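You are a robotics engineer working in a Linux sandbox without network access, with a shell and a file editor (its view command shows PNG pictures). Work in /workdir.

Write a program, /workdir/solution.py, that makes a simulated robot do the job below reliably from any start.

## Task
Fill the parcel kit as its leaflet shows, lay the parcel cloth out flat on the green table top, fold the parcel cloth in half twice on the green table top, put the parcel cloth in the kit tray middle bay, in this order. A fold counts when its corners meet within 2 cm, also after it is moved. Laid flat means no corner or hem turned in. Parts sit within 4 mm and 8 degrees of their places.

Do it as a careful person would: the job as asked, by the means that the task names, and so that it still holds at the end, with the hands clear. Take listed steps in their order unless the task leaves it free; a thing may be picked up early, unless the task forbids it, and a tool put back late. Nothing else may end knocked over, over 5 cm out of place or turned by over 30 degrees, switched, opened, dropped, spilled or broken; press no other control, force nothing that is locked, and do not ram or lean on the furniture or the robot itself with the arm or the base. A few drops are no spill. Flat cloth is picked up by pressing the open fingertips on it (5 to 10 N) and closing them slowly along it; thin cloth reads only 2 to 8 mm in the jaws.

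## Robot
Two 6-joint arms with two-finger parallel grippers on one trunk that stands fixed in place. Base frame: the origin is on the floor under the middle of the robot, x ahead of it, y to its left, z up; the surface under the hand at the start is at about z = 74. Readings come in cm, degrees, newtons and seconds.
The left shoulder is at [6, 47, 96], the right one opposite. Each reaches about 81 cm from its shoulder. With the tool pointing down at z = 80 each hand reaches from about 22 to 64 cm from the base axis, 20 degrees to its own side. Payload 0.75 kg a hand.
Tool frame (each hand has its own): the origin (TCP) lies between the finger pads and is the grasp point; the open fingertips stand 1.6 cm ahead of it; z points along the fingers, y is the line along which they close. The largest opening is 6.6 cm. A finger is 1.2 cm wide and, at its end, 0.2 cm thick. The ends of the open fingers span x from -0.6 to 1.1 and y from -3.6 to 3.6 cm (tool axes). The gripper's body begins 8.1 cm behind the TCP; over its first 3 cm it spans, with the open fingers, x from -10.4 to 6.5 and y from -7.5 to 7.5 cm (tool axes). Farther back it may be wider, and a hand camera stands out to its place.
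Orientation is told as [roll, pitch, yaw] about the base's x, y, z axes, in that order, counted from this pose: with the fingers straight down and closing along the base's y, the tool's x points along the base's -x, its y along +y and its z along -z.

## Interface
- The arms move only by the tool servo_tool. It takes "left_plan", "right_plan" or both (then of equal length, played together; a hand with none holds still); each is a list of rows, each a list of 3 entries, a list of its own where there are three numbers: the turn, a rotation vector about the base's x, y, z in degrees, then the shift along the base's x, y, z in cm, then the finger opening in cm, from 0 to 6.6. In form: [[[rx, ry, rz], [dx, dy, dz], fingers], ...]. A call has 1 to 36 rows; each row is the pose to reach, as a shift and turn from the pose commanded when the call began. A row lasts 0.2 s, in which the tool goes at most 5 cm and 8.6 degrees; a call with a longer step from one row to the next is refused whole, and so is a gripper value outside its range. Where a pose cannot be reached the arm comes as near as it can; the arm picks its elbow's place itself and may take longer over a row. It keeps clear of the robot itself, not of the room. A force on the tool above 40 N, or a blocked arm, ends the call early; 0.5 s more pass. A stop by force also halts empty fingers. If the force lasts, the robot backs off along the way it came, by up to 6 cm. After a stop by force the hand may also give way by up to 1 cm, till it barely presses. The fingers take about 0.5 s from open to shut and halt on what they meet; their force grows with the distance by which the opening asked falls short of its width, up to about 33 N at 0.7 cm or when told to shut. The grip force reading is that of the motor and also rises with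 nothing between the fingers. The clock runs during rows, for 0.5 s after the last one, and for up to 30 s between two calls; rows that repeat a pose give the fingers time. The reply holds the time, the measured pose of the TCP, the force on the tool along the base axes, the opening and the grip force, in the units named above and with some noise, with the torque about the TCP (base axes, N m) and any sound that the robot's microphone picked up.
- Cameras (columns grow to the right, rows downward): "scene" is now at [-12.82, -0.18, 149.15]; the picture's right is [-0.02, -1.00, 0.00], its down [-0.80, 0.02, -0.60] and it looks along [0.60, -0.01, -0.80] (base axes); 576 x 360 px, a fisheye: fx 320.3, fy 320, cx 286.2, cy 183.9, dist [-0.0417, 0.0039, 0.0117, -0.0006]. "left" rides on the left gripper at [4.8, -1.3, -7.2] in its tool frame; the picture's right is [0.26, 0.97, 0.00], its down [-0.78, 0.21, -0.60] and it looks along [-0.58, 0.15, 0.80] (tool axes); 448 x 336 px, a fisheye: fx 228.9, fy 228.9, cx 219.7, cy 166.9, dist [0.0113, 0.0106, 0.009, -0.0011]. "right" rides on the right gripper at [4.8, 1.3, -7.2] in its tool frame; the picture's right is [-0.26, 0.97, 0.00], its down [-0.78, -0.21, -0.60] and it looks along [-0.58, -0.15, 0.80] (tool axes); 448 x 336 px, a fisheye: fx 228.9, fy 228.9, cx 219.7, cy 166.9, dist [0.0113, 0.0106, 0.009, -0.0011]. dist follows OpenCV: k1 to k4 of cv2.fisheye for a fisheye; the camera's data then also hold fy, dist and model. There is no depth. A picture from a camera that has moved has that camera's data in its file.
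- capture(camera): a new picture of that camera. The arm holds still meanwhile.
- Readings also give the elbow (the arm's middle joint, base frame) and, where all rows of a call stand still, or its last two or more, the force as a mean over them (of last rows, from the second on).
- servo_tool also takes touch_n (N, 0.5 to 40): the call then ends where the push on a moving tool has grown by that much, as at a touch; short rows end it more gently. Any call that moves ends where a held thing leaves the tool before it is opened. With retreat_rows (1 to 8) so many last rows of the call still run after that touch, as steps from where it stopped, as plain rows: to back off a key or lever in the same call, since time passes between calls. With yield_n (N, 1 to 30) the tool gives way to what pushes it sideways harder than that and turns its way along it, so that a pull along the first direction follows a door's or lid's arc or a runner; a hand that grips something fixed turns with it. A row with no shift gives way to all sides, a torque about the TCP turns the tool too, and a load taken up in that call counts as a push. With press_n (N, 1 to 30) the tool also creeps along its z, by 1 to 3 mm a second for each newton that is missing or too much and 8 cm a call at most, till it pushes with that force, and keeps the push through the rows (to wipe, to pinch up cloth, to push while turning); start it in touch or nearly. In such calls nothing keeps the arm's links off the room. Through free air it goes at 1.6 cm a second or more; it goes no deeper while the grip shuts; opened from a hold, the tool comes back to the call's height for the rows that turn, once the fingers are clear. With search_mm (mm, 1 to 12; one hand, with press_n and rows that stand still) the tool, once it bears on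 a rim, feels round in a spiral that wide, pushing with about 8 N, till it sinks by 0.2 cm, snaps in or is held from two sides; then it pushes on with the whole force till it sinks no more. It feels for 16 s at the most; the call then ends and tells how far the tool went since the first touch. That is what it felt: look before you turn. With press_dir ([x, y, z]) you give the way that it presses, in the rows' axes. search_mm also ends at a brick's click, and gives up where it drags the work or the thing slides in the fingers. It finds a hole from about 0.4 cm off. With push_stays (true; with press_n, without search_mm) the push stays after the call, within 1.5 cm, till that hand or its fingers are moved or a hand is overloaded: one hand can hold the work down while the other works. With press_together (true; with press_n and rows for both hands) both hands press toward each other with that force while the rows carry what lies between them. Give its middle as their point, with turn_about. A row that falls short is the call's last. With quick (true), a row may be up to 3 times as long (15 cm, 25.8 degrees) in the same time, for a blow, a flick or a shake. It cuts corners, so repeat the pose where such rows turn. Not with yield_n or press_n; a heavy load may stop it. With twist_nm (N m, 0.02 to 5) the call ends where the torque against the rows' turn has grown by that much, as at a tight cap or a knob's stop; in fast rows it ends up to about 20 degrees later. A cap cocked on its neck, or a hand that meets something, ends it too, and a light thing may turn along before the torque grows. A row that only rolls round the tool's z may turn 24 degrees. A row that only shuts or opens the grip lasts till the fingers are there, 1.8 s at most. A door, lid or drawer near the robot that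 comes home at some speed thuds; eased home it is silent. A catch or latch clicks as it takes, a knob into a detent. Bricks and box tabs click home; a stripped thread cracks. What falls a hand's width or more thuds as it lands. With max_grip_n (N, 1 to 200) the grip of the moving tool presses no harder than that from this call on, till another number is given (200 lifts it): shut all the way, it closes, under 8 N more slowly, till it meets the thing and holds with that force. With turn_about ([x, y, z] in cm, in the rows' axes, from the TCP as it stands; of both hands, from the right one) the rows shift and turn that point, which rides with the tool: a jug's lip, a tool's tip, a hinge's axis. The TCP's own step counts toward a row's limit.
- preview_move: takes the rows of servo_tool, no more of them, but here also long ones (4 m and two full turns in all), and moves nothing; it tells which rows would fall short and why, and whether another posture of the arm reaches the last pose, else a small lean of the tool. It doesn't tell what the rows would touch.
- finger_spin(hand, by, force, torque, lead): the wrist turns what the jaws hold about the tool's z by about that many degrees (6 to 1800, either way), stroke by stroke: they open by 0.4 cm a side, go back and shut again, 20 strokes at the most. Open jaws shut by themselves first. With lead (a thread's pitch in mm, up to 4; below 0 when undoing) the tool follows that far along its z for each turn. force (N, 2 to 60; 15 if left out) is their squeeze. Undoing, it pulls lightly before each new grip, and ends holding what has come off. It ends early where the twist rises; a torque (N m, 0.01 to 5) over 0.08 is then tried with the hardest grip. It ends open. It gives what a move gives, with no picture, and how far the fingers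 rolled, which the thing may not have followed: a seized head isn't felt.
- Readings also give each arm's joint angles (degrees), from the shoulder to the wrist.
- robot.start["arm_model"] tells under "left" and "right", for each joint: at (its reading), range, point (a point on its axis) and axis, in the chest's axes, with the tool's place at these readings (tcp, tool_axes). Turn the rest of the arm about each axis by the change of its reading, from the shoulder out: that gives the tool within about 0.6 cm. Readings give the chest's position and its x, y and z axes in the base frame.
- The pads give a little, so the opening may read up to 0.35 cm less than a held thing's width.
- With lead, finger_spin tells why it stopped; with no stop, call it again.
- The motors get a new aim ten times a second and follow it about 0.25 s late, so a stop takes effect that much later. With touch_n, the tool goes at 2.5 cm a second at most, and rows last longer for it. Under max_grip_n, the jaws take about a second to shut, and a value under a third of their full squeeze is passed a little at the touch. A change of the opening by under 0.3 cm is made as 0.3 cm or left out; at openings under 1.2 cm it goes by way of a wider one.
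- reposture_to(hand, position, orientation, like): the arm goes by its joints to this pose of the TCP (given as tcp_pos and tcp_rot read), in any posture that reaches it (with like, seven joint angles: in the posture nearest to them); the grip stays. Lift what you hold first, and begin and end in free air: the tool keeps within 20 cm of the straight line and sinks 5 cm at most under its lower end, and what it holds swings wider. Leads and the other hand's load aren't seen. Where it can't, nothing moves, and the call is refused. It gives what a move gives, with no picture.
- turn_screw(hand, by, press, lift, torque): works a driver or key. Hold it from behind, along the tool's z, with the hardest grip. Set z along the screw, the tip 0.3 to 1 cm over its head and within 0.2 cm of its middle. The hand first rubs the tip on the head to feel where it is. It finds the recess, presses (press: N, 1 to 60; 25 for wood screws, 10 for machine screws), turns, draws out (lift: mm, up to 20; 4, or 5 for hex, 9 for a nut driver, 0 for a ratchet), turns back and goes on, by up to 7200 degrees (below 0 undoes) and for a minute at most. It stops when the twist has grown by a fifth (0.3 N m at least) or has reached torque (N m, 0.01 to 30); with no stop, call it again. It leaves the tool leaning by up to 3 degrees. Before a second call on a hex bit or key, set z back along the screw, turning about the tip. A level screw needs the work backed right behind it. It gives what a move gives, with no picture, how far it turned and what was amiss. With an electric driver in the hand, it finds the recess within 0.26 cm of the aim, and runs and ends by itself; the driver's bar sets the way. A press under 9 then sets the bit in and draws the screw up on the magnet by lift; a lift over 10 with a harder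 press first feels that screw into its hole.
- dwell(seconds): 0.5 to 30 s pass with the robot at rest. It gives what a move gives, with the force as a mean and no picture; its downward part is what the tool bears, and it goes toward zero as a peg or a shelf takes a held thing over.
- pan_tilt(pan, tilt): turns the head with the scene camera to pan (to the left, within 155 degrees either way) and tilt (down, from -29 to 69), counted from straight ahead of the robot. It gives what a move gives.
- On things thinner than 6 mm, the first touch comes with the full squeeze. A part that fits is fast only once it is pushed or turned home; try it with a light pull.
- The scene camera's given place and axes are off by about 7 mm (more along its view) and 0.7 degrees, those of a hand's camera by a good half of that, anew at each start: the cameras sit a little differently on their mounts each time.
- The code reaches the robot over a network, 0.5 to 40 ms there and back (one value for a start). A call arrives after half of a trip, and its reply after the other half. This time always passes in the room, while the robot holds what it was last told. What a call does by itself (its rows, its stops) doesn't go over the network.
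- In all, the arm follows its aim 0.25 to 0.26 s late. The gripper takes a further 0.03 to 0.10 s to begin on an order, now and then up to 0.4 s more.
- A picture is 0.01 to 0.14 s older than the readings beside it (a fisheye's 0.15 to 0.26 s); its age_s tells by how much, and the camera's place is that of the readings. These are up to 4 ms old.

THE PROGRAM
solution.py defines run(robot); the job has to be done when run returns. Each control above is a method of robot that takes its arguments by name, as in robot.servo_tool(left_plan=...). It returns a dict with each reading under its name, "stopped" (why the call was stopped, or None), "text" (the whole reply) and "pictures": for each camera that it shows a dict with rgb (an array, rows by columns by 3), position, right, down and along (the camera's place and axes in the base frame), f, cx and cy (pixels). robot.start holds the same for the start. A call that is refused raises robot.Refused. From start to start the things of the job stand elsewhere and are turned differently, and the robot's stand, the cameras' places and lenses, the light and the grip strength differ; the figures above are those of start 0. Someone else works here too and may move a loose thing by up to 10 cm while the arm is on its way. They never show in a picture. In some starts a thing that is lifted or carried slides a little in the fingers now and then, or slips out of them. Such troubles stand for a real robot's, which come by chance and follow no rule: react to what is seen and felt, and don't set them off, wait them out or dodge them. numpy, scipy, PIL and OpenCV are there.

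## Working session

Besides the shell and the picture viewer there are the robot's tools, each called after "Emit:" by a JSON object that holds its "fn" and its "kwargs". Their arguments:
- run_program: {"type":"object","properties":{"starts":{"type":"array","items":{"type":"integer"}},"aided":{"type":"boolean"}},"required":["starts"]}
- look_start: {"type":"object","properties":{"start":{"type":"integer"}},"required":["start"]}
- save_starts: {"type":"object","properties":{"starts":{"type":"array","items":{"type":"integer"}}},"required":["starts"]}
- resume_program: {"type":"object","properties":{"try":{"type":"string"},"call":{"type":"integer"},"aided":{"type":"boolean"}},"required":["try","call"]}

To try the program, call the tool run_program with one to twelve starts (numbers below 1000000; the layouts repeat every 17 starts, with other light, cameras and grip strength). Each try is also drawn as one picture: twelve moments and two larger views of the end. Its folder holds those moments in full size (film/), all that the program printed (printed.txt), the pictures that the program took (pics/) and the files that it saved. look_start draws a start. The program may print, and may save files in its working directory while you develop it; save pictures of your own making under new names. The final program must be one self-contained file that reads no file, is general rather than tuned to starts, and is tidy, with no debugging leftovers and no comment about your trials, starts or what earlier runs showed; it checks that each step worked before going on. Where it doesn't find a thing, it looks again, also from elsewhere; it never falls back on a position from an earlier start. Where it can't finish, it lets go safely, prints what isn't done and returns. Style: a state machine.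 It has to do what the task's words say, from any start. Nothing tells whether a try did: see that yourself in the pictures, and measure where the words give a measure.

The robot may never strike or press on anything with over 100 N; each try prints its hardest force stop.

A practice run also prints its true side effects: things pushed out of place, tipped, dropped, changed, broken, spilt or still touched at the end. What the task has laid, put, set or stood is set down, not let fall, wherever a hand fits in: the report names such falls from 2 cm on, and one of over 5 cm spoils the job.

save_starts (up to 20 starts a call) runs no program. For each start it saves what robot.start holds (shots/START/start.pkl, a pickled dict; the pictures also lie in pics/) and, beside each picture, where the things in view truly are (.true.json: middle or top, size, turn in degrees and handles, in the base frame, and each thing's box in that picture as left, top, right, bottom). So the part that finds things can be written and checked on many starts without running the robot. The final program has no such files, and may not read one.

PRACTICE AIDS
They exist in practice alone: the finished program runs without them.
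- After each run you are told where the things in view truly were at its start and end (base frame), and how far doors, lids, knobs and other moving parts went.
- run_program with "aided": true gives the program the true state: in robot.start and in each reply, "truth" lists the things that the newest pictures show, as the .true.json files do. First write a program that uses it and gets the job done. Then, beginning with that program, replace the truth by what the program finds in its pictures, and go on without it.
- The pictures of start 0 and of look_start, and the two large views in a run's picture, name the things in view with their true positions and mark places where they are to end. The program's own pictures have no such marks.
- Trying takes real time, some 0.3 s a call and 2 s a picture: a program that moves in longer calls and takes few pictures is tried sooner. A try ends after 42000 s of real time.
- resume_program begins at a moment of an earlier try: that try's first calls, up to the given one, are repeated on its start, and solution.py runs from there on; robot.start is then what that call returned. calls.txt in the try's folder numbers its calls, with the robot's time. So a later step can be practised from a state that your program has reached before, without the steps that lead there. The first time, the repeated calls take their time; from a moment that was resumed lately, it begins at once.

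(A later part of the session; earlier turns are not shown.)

```bash
cd /workdir && cat src/e_find.py src/c_calib.py dev/dbg.py dev/build.py dev/fake.py dev/t11.py
```

```text
# ---------------------------------------------------------------- finding things

class Finder:
    """Keeps the places of the things up to date."""

    SIGHTS = ((0, 20, 0, 32), (-85, 10, 0, 27), (-45, 35, 22, 30), (0, -12, 0, 26),
              (45, 35, -22, 30), (90, 10, 0, 27), (140, 5, 0, 28))
    LOOKOUTS = ((26, 0), (26, 22), (26, -22), (48, -14), (48, 10), (28, 45), (60, -10), (45, 40), (55, -40), (30, -60))
    LOW, HIGH = np.array([18.5, -80.0]), np.array([75.0, 66.0])

    def __init__(self, rig):
        self.rig = rig
        self.tray, self.black, self.pink, self.leaflet = map(Thing, (TRAY, BLACK, PINK, LEAFLET))
        self.parts = [Thing(shape) for shape in (REEL, REEL, BOTTLE, BOTTLE, CANDLE, CANDLE, WAX, WAX, SEAL)]
        self.cloth = Thing(None)
        rig.things = [self.tray, self.black, self.pink, self.leaflet, self.cloth] + self.parts
        self.scene = self.trace = None
        self.front = 22.0

    def loose(self, things):
        return [t for t in things if not t.placed and all(t is not arm.load for arm in self.rig.arms)]

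    def lose(self, thing):
        self.trace, thing.T = thing.middle, None

    def overview(self):
        """Looks over the table with the head's camera and notes what has been moved."""
        self.scene = self.rig.picture()
        score, T = LEAFLET.search([self.scene])
        if self.leaflet.T is None or (score > 0.27 and norm(pos(T) - pos(self.leaflet.T)) > 1.5):
            self.leaflet.T = T
        self.find_heap()
        for thing in self.loose([self.tray, self.black, self.pink]):
            fit = self.find_slab(thing, self.scene, 12)
            if fit and (thing.T is None or norm(pos(fit.T) - pos(thing.T)) > 1.5):
                self.lay(thing, fit.T)
        return self.scene

    def find_heap(self):
        chart = Chart(self.LOW - 4, self.HIGH + 4, 0.5)
        values, seen = chart.draw(self.scene, self.scene.share("cloth", "white", "tinted"), TABLE + 1)
        local = apply(inv(self.leaflet.T), on_table(chart.xy))
        seen &= (local[..., 0] < -1) | (np.abs(local[..., 1]) > LEAFLET.WIDTH / 2 + 1.5)
        mask = largest(cv2.morphologyEx(np.uint8(seen & (values > 0.4)), cv2.MORPH_OPEN, np.ones((5, 5))), 5)
        if mask.sum() * chart.step ** 2 > 120:
            self.cloth.shape, self.cloth.T = Heap(chart, mask), np.eye(4)

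    def find_front(self, views):
        """Notes where the table top begins."""
        chart = Chart((17.9, -40), (26, 40), 0.25)
        drawn = [chart.draw(view, view.share("table"), TABLE) for view in views if view.arm]
        green, seen = (sum(values * seen for values, seen in drawn).sum(1), sum(seen for _, seen in drawn).sum(1))
        rows = np.flatnonzero(green > 0.35 * seen + 10)
        if len(rows):
            self.front = chart.xy[rows[0], 0, 0]
        log('front', self.front, (green / (seen + 1)).round(1))  # DBG

    # ------------------------------------------------------------ the tray and the blocks

    def lay(self, thing, T):
        """Notes the level place of the tray or a block; what sits in it goes along."""
        top = thing.shape.top + 0.4 * (thing is not self.tray and TRAY.beside(self.tray.T, pos(T)) < 0)
        before, thing.T = thing.T, pose([*pos(T)[:2], top], turn(2, heading(T[:, 0])))
        if thing is self.tray and before is not None:
            for other in self.rig.things:
                if other.placed:
                    other.T = thing.T @ inv(before) @ other.T

    def find_slab(self, thing, view, radius, slack=(0.7, 0.7, 3, 1.5, 1.5, 0.7), reaches=(5, 3, 2, 2), least=None):
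        """The best fit near the last known place, or anywhere if there is none."""
        shape, T = thing.shape, thing.T
        if T is None:
            starts = shape.search([view], self.LOW, self.HIGH, shape.top, np.arange(-90, 90, 4))
        else:
            turns = np.arange(-3, 4) * min(1.0 * radius, 6) + heading(T[:, 0])
            starts = [T] + shape.search([view], pos(T) - radius, pos(T) + radius, T[2, 3], turns, 2)
        fit = max((Fit([view], shape, start, slack, reaches) for start in starts), key=lambda f: f.count)
        log('slab', shape.name, fit.count, fit.quality, fit.T)  # DBG
        least = least or (0.5 if view.arm else 0.25 if shape is TRAY else 0.6)
        return fit if fit.quality > least and fit.count > 100 * min(least, 0.5) else None

    def calibrate(self):
        """Looks at the tray and the blocks from many sides, and fits the arms' errors to what is seen."""
        rig, calibration = self.rig, self.rig.calibration
        marks = (self.tray, self.black, self.pink)
        calibration.forget()
        views = [self.scene]

        def note(view):
            for thing in marks:
                if not view.arm or (view.sees(apply(thing.T, thing.shape.lines[:, :3])).mean() > 0.4
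                                    and norm(pos(thing.T) - view.eye) < 70):
                    fit = self.find_slab(thing, view, 4, (4, 4, 4, 1.5, 1.5, 1.5), (10, 7, 4, 3, 2)) if view.arm \
                        else self.find_slab(thing, view, 2)
                    if fit:
                        calibration.add(view, thing.shape, fit)

        def sight(goals):
            goals = {arm: goal for arm, goal in goals.items() if goal is not None}
            rig.go_all(goals)
            for arm in goals:
                views.append(rig.picture(arm))
                note(views[-1])
            calibration.solve()
            for thing in marks:
                thing.T = calibration.marks.get(thing.shape, thing.T)

        note(self.scene)
        for k, (yaw, pitch, roll, distance) in enumerate(self.SIGHTS):
            goals = {}
            for arm in rig.arms:
                near = sorted(marks, key=lambda t: norm(pos(t.T) - arm.shoulder))
                target = pos(near[k % 2 if near[0] is not self.tray else 0].T)
                facing = heading(target - arm.shoulder) + arm.sign * yaw
                goals[arm] = rig.viewpoint(arm, target, distance, facing + np.array([0, -15, 15]),
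                                           (pitch, pitch - 12, pitch + 12), (arm.sign * roll,))
            sight(goals)
        for arm, thing in ((rig.right, min(marks[1:], key=lambda t: t.T[1, 3])), (rig.left, self.tray)):
            rig.park(rig.other(arm))
            for side in (-20, 20):
                facing = heading(pos(thing.T) - arm.shoulder) + side
                poses = (rig.viewpoint(arm, pos(thing.T), distance, facing + np.array([0, -10, 10]), (pitch,))
                         for distance in range(28, 65, 4) for pitch in (-20, -32, -44))
                sight({arm: next((T for T in poses if T is not None), None)})
        log('calibration', calibration.errors[:24].reshape(2, 12), calibration.errors[24:], calibration.misfit.round(1))  # DBG
        log('marks', *[t.T for t in marks])  # DBG
        for arm in rig.arms:
            misfits = [m for m, s in zip(calibration.misfit, calibration.sightings) if s[0].arm is arm]
            if len(misfits) < 6 or np.percentile(misfits, 80) > 8:
                raise Retry(f"the {arm.name} camera's sightings do not agree")
        calibration.forget()
        self.find_front(views)
        return views

    # ------------------------------------------------------------ the small parts

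    def free(self, spots, gap, ignore=()):
        points = on_table(spots, 1.0)
        free = ((spots > self.LOW) & (spots < self.HIGH)).all(1)
        for thing in self.loose([self.black, self.pink] + self.parts) + [self.leaflet]:
            if thing.T is not None and thing not in ignore:
                free &= thing.distance(points) > gap
        return free

    def vacant(self, outlines, thing):
        """Which of these outlines lie on the table, clear of everything but the thing itself."""
        others = [t for t in self.rig.things if t.T is not None and t is not thing]
        room = np.min([t.distance(on_table(outlines, 1.0)) for t in others] + [TRAY.beside(self.tray.T, outlines)], 0)
        return ((room > 1.5) & (outlines[..., 0] > self.front)).all(-1)

    def candidates(self, thing, views, spots, postures):
        spots = spots[self.free(spots, 0.5, [thing])]
        outside = TRAY.beside(self.tray.T, spots) > 0.3
        middle_bay = (np.abs(apply(inv(self.tray.T), on_table(spots))[:, :2]) < (12, 9)).all(1)
        found = [entry for lying in postures for entry in thing.shape.search(views, spots[outside | middle_bay & lying], lying)]
        return sorted(found, key=lambda entry: -entry[0])

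    def refine(self, thing, views, T):
        """Fits a part that rests on the table or in the tray."""
        shape = thing.shape
        if shape.sides == 4 and T[2, 2] > 0.9 and thing.T is not None and thing.standing:
            T = pose(pos(T), thing.T[:3, :3])
        if TRAY.beside(self.tray.T, apply(T, shape.length / 2 * Z)) < 0:
            T = shifted(T, 0.4 * Z)
        spin = 5 if T[2, 2] < 0.9 or shape.sides == 4 else 0.01
        middle = pose(apply(T, shape.length / 2 * Z))
        thing.T = Fit(views, shape, T, (0.01, 0.01, spin, 0.3, 0.3, 0.01), (6, 4, 2), middle).T

    def survey(self, views, postures=None):
        """Seeks the parts whose places are not known; tells whether all are known now."""
        spots = mesh(*(np.arange(a, b, 0.45) for a, b in zip(self.LOW, self.HIGH)))
        missing = [t for t in self.loose(self.parts) if t.T is None]
        found = []
        for thing in {t.shape: t for t in missing}.values():
            found += [(score, T, thing.shape) for score, T in
                      self.candidates(thing, views, spots, postures or (thing.shape is WAX,))]
        log('survey', [(s.name, round(float(score), 2), pos(T)[:2].round(1).tolist()) for score, T, s in found])  # DBG
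        for score, T, shape in sorted(found, key=lambda entry: -entry[0]):
            thing = next((t for t in missing if t.shape is shape and t.T is None), None)
            if thing and score > 0.42 and self.free(apply(T, shape.length / 2 * Z)[None, :2], 0.5)[0]:
                self.refine(thing, [view for view in views if view.arm] or views, T)
        return all(t.T is not None for t in missing)

    def look_around(self, views, postures=None, near=None):
        """Looks from more and more places until every loose part is found."""
        rig = self.rig
        lookouts = ([near[:2]] if near is not None else []) + list(self.LOOKOUTS)
        for spot in lookouts:
            if self.survey(views, postures):
                return True
            arm = min(rig.arms, key=lambda a: norm(a.shoulder[:2] - spot))
            goal = rig.viewpoint(arm, on_table(spot), 30)
            if goal is not None:
                rig.park(rig.other(arm))
                rig.go(arm, goal)
                views = views[-19:] + [rig.picture(arm)]
        return self.survey(views, (False, True))

    def track(self, thing, views, fit=True):
        """Finds a loose part again, near its last place or some way off; tells whether it did."""
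        shape, lying = thing.shape, not thing.standing
        here = shape.rate(views, thing.T[None])[0]
        found = self.candidates(thing, views, around(thing.middle, 1.2, 0.2), (lying,)) if fit else []
        if not fit and here > 0.3:
            return True
        if not found or found[0][0] < 0.5:
            wide = self.candidates(thing, views, around(thing.middle, 13, 0.35), (False, True))
            found = [entry for entry in wide if entry[0] > max(0.5, here + 0.3)] or found
        log('track', shape.name, here, [(round(float(s), 2), pos(T)[:2].round(1).tolist(), T[2, 2].round()) for s, T in found])  # DBG
        if not found or found[0][0] < 0.33:
            return False
        self.refine(thing, views, found[0][1])
        return True

    def refresh(self, view):
        """Follows the loose parts that this view shows not to be at their places any more."""
        for thing in self.loose(self.parts):
            if thing.T is not None:
                value, weight = thing.shape.score(view, pos(thing.T)[None], thing.T[None, :3, 2])
                if weight[0] > 0.6 and value[0] < 0.1:
                    self.track(thing, [view], fit=False)


def largest(mask, closing):
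    """The largest patch of a mask, without holes."""
    mask = cv2.morphologyEx(np.uint8(mask), cv2.MORPH_CLOSE, np.ones((closing, closing)))
    outlines = cv2.findContours(mask, cv2.RETR_EXTERNAL, cv2.CHAIN_APPROX_NONE)[0]
    filled = np.zeros_like(mask)
    if outlines:
        cv2.drawContours(filled, [max(outlines, key=cv2.contourArea)], 0, 1, -1)
    return filled > 0


# ---------------------------------------------------------------- calibration

class Calibration:
    """Joint offsets and camera mounts, fitted to sightings of the tray and the blocks."""

    def __init__(self, arms, scene):
        self.arms = arms
        self.mounts = [arm.mount for arm in arms]
        self.given_scene = self.scene = scene
        self.spread = np.r_[np.tile([1.5, 2, 2, 3.5, 3, 4] + [0.4] * 6, 2), [0.7] * 6]
        self.errors = np.zeros(30)
        self.forget()

    def forget(self):
        self.marks, self.sightings, self.misfit = {}, [], np.zeros(0)

    def frame(self, view):
        return view.arm.fk(view.q + view.arm.offsets) @ view.arm.mount if view.arm else self.scene

    def add(self, view, shape, fit):
        floor = np.diag([0.08] * 3 + [0.03] * 3) ** 2
        doubt = inv(fit.information / 0.6 ** 2 + 1e-3 * np.eye(6)) + floor
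        self.marks.setdefault(shape, pose([*pos(fit.T)[:2], shape.top], turn(2, heading(fit.T[:, 0]))))
        self.sightings.append((view, view.frame, shape, fit.T, np.linalg.cholesky(inv(doubt)).T))

    def adopt(self, x):
        self.errors = x[:30]
        for arm, mount, e in zip(self.arms, self.mounts, x[:24].reshape(2, 12)):
            arm.offsets, arm.mount = e[:6], mount @ pose(e[9:], rot(e[6:9]))
        self.scene = self.given_scene @ pose(x[27:30], rot(x[24:27]))
        for shape, (mx, my, yaw) in zip(list(self.marks), x[30:].reshape(-1, 3)):
            self.marks[shape] = pose([mx, my, shape.top], turn(2, yaw))

    def solve(self):
        views, frames, shapes, seen, weights = zip(*self.sightings)
        frames, seen, weights = np.array(frames), np.array(seen), np.array(weights)

        def misses(x):
            self.adopt(x)
            cameras = {view: self.frame(view) for view in set(views)}
            T = frames @ inv(np.array([cameras[v] for v in views])) @ np.array([self.marks[s] for s in shapes])
            E = T[:, :3, :3] @ seen[:, :3, :3].swapaxes(1, 2)
            spin = np.degrees(E[:, (2, 0, 1), (1, 2, 0)] - E[:, (1, 2, 0), (2, 0, 1)]) / 2
            return np.einsum("nij,nj->ni", weights, np.hstack([spin, pos(T) - pos(seen)]))

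        def residuals(x):
            r = misses(x)
            square = (r ** 2).sum(1, keepdims=True) + 1e-9
            return np.r_[(r * np.sqrt(scale * np.log1p(square / scale) / square)).ravel(), x[:30] / self.spread]

        x = np.r_[self.errors, np.ravel([[*pos(T)[:2], heading(T[:, 0])] for T in self.marks.values()])]
        for scale in (2000, 12):
            x = least_squares(residuals, x, max_nfev=12).x
        self.misfit = norm(misses(x))
        for view in set(views):
            view.frame = self.frame(view)


import numpy as np, pickle, cv2, time, os
from PIL import Image
np.set_printoptions(suppress=True,linewidth=220,precision=2)
QUIET=[False]; ECHO=[False]; STATE={'t':0,'n':0}
def fmt(a):
    if isinstance(a,np.ndarray) and a.shape==(4,4):
        return 'P(%.2f %.2f %.2f|x %.1f|z %.3f %.3f %.3f)'%(*a[:3,3],np.degrees(np.arctan2(a[1,0],a[0,0])),*a[:3,2])
    if isinstance(a,(float,np.floating)): return '%.2f'%a
    if isinstance(a,(list,tuple)): return '('+' '.join(fmt(x) for x in a)+')'
    return str(a)
def log(*a):
    s='[%d %.0f] '%(STATE['n'],STATE['t'])+' '.join(fmt(x) for x in a)
    if ECHO[0]: print(s)
    elif not QUIET[0]:
        with open('log.txt','a') as f: f.write(s+'\n')
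def keep(name,obj):
    if ECHO[0] or QUIET[0]: return
    os.makedirs('keep',exist_ok=True)
    pickle.dump(obj,open('keep/%s.pkl'%name,'wb'))
def overlay(view,items=(),z=1):
    im=view.rgb.copy(); im[view.hidden>0]=im[view.hidden>0]//2+np.uint8([0,0,50])
    im=cv2.resize(im,None,fx=z,fy=z,interpolation=cv2.INTER_CUBIC)
    for k,it in enumerate(items):
        P=it[0].edges(it[1],view.eye)[0] if isinstance(it,tuple) else np.reshape(it,(-1,3))
        for u in (view.pixel(P)+.5)*z-.5: cv2.circle(im,(int(round(u[0])),int(round(u[1]))),1 if isinstance(it,tuple) else 2,[(0,255,255),(255,255,0),(255,0,255)][k%3],-1)
    return im
def snap(name,view,items=()):
    if ECHO[0] or QUIET[0]: return
    os.makedirs('dbg',exist_ok=True)
    im=view if isinstance(view,np.ndarray) else overlay(view,items,2)
    Image.fromarray(im).save('dbg/%04d_%s.jpg'%(STATE['n'],name.replace(' ','_')),quality=90)
def truth(thing):
    """the true entry nearest to a thing's supposed middle, as text"""
    try:
        T=thing.T;m=thing.middle if hasattr(thing.shape,'length') else T[:3,3]-T[:3,2]*thing.shape.half[2]
        t=min((t for t in STATE['truth'] if t['name']==thing.shape.name),key=lambda t:np.linalg.norm(t['centre']-m))
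        return 'mine-true %s true %s yaw %s tilt %s'%((m-t['centre']).round(2),t['centre'],t.get('yaw'),t.get('tilt'))
    except Exception as e: return ''
def _shared(G): return {k:v for k,v in G.items() if k in ('TRAY','BLACK','PINK','REEL','BOTTLE','CANDLE','WAX','SEAL','LEAFLET')}
def checkpoint(job,state,G):
    if ECHO[0] or QUIET[0]: return
    ids={id(v):k for k,v in _shared(G).items()};ids[id(job.rig.robot)]='robot'
    class P(pickle.Pickler):
        def persistent_id(s,o):
            if isinstance(o,type) and G.get(o.__name__) is o: return 'class '+o.__name__
            return ids.get(id(o))
        def reducer_override(s,o):
            if type(o).__name__=='View': return (object.__new__,(type(o),),dict(o.__dict__,maps=None))
            return NotImplemented
    os.makedirs('keep',exist_ok=True)
    P(open('keep/ck%04d.pkl'%STATE['n'],'wb'),2).dump((job,state,dict(STATE)))
def restore(path,robot,G):
    class U(pickle.Unpickler):
        def persistent_load(s,k): return robot if k=='robot' else G[k[6:]] if k.startswith('class ') else G[k]
    job,state,st=U(open(path,'rb')).load();STATE.update(st)
    return job,state
def resumed(robot,G):
    """(job,state) if this run is a resume; dev/resume.json maps 'time' of the moment to a checkpoint"""
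    import glob,json
    if robot.start.get('time',0)<1: return None
    best=None
    for d in open('/workdir/dev/resume.txt').read().split():
        for l in open(f'/workdir/runs/{d}/log.txt'):
            if ' CHECKPOINT ' in l:
                w=l.split();k=w.index('CHECKPOINT');miss=abs(float(w[k+2])-robot.start['left_tcp_pos'][0])+abs(float(w[k+3])-robot.start['right_tcp_pos'][1])+abs(float(w[k+4])-robot.start['time'])/20
                if best is None or miss<=best[0]: best=(miss,f'/workdir/runs/{d}/keep/ck%04d.pkl'%int(w[k+1]))
    job,state=restore(best[1],robot,G);log('resumed',best)
    return job,state
def mark(job,state,G):
    log('STATE',state,'CHECKPOINT',STATE['n'],job.rig.left.fk(job.rig.left.q)[0,3],job.rig.right.fk(job.rig.right.q)[1,3],float(STATE['t']))
    checkpoint(job,state,G)
# ---- cloth
V={}; BIAS=[np.eye(4)]
def tc():
    return next((t for t in STATE.get('truth') or [] if t['name']=='parcel cloth'),None)
def own():
    t=tc(); return None if not t or 'own_corners' not in t else np.array(t['own_corners'])@BIAS[0][:3,:3].T+BIAS[0][:3,3]
def view(c,v,name='v'):
    if ECHO[0] or QUIET[0]: return
    name+='-'+(v.arm.name if v.arm else 'scene'); snap(name,v.rgb)
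    if V.get('keep'): keep('view%04d_%s'%(STATE['n'],name),dict(rgb=v.rgb,lens=v.lens,frame=v.frame,hidden=v.hidden,reference=v.reference,arm=v.arm and v.arm.name,truth=STATE.get('truth') or [],tcps=[b.tcp for b in c.rig.arms],bias=BIAS[0],tray=c.finder.tray.T,leaflet=c.finder.leaflet.T))
def status(name):
    C=own()
    if C is not None:
        D=np.linalg.norm(C[:,None,:2]-C[:,:2],axis=-1)
        log('TRUE',name,C.round(1).tolist(),'open',tc()['lies_open'],'top',tc()['top_z'],'d01 %.1f d32 %.1f d03 %.1f d12 %.1f max %.1f'%(D[0,1],D[3,2],D[0,3],D[1,2],D.max()))
def shots(c,name):
    if not V.get('shots'): return
    for a in [a for a in c.rig.arms if a.tcp[0,3]>18 and abs(a.tcp[1,3])<56][:2]+[None]*(name!='pinched'): view(c,c.rig.picture(a),name)
    status(name); log('widths',[a.width for a in c.rig.arms],[a.tcp[:3,3] for a in c.rig.arms])
def crease(c,across):
    C=own()
    if C is None: return ''
    out=[]
    for a,b in (c.rig.arms,c.rig.arms[::-1]):
        p,q=[x.tcp[:3,:3]@(.25,0,1.6)+x.tcp[:3,3] for x in (a,b)]; d=(C-p)@across; near=np.linalg.norm(C-p,axis=1)<np.linalg.norm(C-q,axis=1)
        out.append(d[near].round(2).tolist())
    return 'true offsets %s'%out
def outline(c,vs):
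    status('look')
    if ECHO[0] or QUIET[0]: return
    o=c.outline; m=o.middle; H=27; st=H/195; g=np.arange(H,-H,-st)[:390]; P=np.stack(np.meshgrid(g+m[0],g+m[1],[74.15],indexing='ij'),-1)[:,:,0]; acc=0;w=0
    for v in vs:
        k=v.sees(P)*(1/np.linalg.norm(P-v.eye,axis=-1))**8; u=v.pixel(P).astype(np.float32); acc=acc+k[...,None]*cv2.remap(v.rgb,u[...,0],u[...,1],cv2.INTER_LINEAR); w=w+k
    im=np.ascontiguousarray(np.uint8(acc/(w[...,None]+1e-40))); U=lambda p:(int(round((m[1]+H-p[1])/st)),int(round((m[0]+H-p[0])/st)))
    for p,s in zip(o.rim,o.sure): cv2.circle(im,U(p),0,(0,0,255) if s else (255,0,255))
    for k,p in enumerate(own() if own() is not None else []): cv2.circle(im,U(p),2,(255,0,0),-1); cv2.putText(im,str(k),U(p-(2,0,0)),0,.4,(255,0,0),1)
    for k in o.corners()[:6]:
        a=np.radians(k.inward); cv2.line(im,U(k.point),U(k.point+2.3*np.array([np.cos(a),np.sin(a),0])),(0,255,255),1); cv2.putText(im,'%d'%(100*k.score),U(k.point+(1,0,0)),0,.45,(255,255,0),1)
    cv2.putText(im,'%.0f %.0f'%tuple(m[:2]),(300,385),0,.45,(255,255,255),1); snap('top',im)
import glob,sys,re
# usage: build.py [final | driver.py]
src=''.join(open(f).read() for f in sorted(glob.glob('/workdir/src/*.py')))
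open('/workdir/dev/lib.py','w').write(src)
a=sys.argv[1] if len(sys.argv)>1 else None
if a=='final': src=''.join(l for l in src.splitlines(True) if not l.rstrip().endswith('# DBG'))
elif a and a!='dev': src+='\n\n'+open(a).read()
if a: open('/workdir/solution.py','w').write(src)
# kinematic stand-in for the robot, to catch coding errors
import sys,pickle,json; sys.path.insert(0,'/workdir/dev')
import dbg; dbg.ECHO[0]=True
import numpy as np
def make(G,s):
    import t11
    for k in ('Rig','Finder','Kit','View','LEAFLET','Heap','Chart'): setattr(t11,k,G[k])
    rig,f,kit=t11.build(s); start=rig.robot.start
    truth=json.load(open(f'/workdir/shots/{s}/pics/000_scene.true.json'))['things']
    from scipy.spatial.transform import Rotation as Ro
    class Fake:
        class Refused(Exception): pass
        def __init__(s): s.start=start; s.T={a.name:a.park.copy() for a in rig.arms}; s.w={a.name:6.6 for a in rig.arms}; s.t=0
        def reply(s,**k):
            r=dict(time=s.t,stopped=None,text='',truth=truth,**k)
            for n,T in s.T.items():
                r[n+'_tcp_pos']=T[:3,3].tolist(); r[n+'_tcp_rot']=Ro.from_matrix(T[:3,:3]@G['DOWN']).as_euler('xyz',True).tolist(); r[n+'_gripper_width']=max(s.w[n],.35); r[n+'_contact_force']=[0,0,0]
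            return r
        def servo_tool(s,left_plan=None,right_plan=None,**o):
            for n,p in (('left',left_plan),('right',right_plan)):
                if p:
                    assert len(p)<=36
                    a=np.array([[0]*6]+[r[0]+r[1] for r in p]); d=np.diff(a,axis=0); assert G['norm'](d[:,3:]).max()<5.01 and G['norm'](d[:,:3]).max()<8.7
                    s.T[n]=G['pose'](s.T[n][:3,3]+p[-1][1],G['rot'](p[-1][0])@s.T[n][:3,:3]); s.w[n]=p[-1][2]
            s.t+=.5+.2*len(left_plan or right_plan); return s.reply()
        def capture(s,camera): return s.reply(pictures={camera:start['pictures'][camera]})
        def pan_tilt(s,**k): return s.reply()
        def dwell(s,**k): return s.reply()
    rig.robot=Fake()
    for a in rig.arms: a.command=a.park.copy(); a.trail[:]=0; a.learn=lambda m:None
    job=G['Job'].__new__(G['Job']); job.__init__(rig.robot); job.rig,job.finder,job.kit=rig,f,kit
    while kit.slot:
        sl=kit.slot; t=next(t for t in rig.things if t.shape is not None and getattr(t.shape,'name','')==sl.shape.name and not t.placed); t.T,t.placed,sl.thing=sl.T,True,t
    return job
if __name__=='__main__':
    G={'__name__':'x'}; exec(compile(open('/workdir/solution.py').read(),'/workdir/solution.py','exec'),G)
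    for s in eval(sys.argv[1]):
        job=make(G,s); print('==',s,job.STATES[sys.argv[2] if len(sys.argv)>2 else 'finish'](job))
# offline planner test on the true layouts; argv: starts, optional seed for shuffling things
import sys,pickle,json,glob,time; sys.path.insert(0,'/workdir/dev')
import dbg; dbg.QUIET[0]=True
from lib import *
class R: pass
def build(s):
    r=R(); r.start=pickle.load(open(f'/workdir/shots/{s}/start.pkl','rb')); rig=Rig(r); f=Finder(rig); kit=Kit(rig,f)
    ts={}
    for fn in sorted(glob.glob(f'/workdir/shots/{s}/pics/*.true.json')):
        for t in json.load(open(fn))['things']: ts[(t['name'],tuple(t.get('centre',t.get('top',[]))))]=t
    f.scene=View(r.start['pictures']['scene'],camera_pose(r.start['pictures']['scene']))
    f.leaflet.T=LEAFLET.search(f.scene)[1]
    for (n,c),t in ts.items():
        if n=='kit tray': f.tray.T=pose([*c[:2],77])
        if n=='parcel cloth':
            ch=Chart(f.LOW-4,f.HIGH+4,.5); m=np.zeros(ch.xy.shape[:2],np.uint8)
            cv2.fillConvexPoly(m,cv2.convexHull(np.int32(ch.cell(np.array(t['corners']+t['own_corners']))[:,::-1])),1)
            f.cloth.shape,f.cloth.T=Heap(ch,m>0),np.eye(4)
        for b in (f.black,f.pink):
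            if n==b.shape.name: b.T=pose([*c[:2],78],turn(2,t['yaw']+90))
        p=next((p for p in f.parts if p.shape.name==n and p.T is None),None)
        if p: p.T=p.shape.lying(np.array(c[:2]),t['yaw']) if n=='wax stick' else pose(on_table(c[:2]))
    for a in rig.arms: a.q=a.ik(a.park)[0]
    return rig,f,kit
def play(rig,f,kit):
    out=[];worst=0
    for _ in range(40):
        if not kit.slot: break
        t0=time.process_time()
        try: thing,(cost,arm,T,err)=kit.choose()
        except Retry as e: out.append('FAIL '+str(e)+str([t.middle.round(1) for t in f.parts if t.T is not None and t.shape is kit.slot.shape]));break
        worst=max(worst,time.process_time()-t0)
        TT=thing.T
        if not thing.standing and thing.shape.reversible and apply(inv(TT),pos(T))[2]<thing.shape.length/2: TT=TT@pose(thing.shape.length*Z,turn(0,180))
        held=gripped(thing.shape,inv(T)@TT)
        tilt=np.degrees(np.arccos(-T[2,2]))
        out.append('%s:%s%.0f/%.0f'%(thing.shape.name.split()[0][:4],arm.name[0].upper() if err!='seat' else '',cost,tilt))
        if err=='set down':
            thing.T=kit.staging(arm,thing,held,kit.free_spots(thing))[1]; thing.handled+=thing.standing
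            if thing.T is None: out.append('NOSPOT');break
            out[-1]+='>' if thing.standing else '>lie'
        else:
            sl=kit.slot; thing.T,thing.placed,sl.thing=sl.T,True,thing
    return ' '.join(out)+' | %.1fs'%worst
if __name__=='__main__':
    for s in eval(sys.argv[1]):
        rig,f,kit=build(s); print(s,'front',f.front,[t.shape.name for t in rig.things if t.T is None],play(rig,f,kit),flush=True)
```

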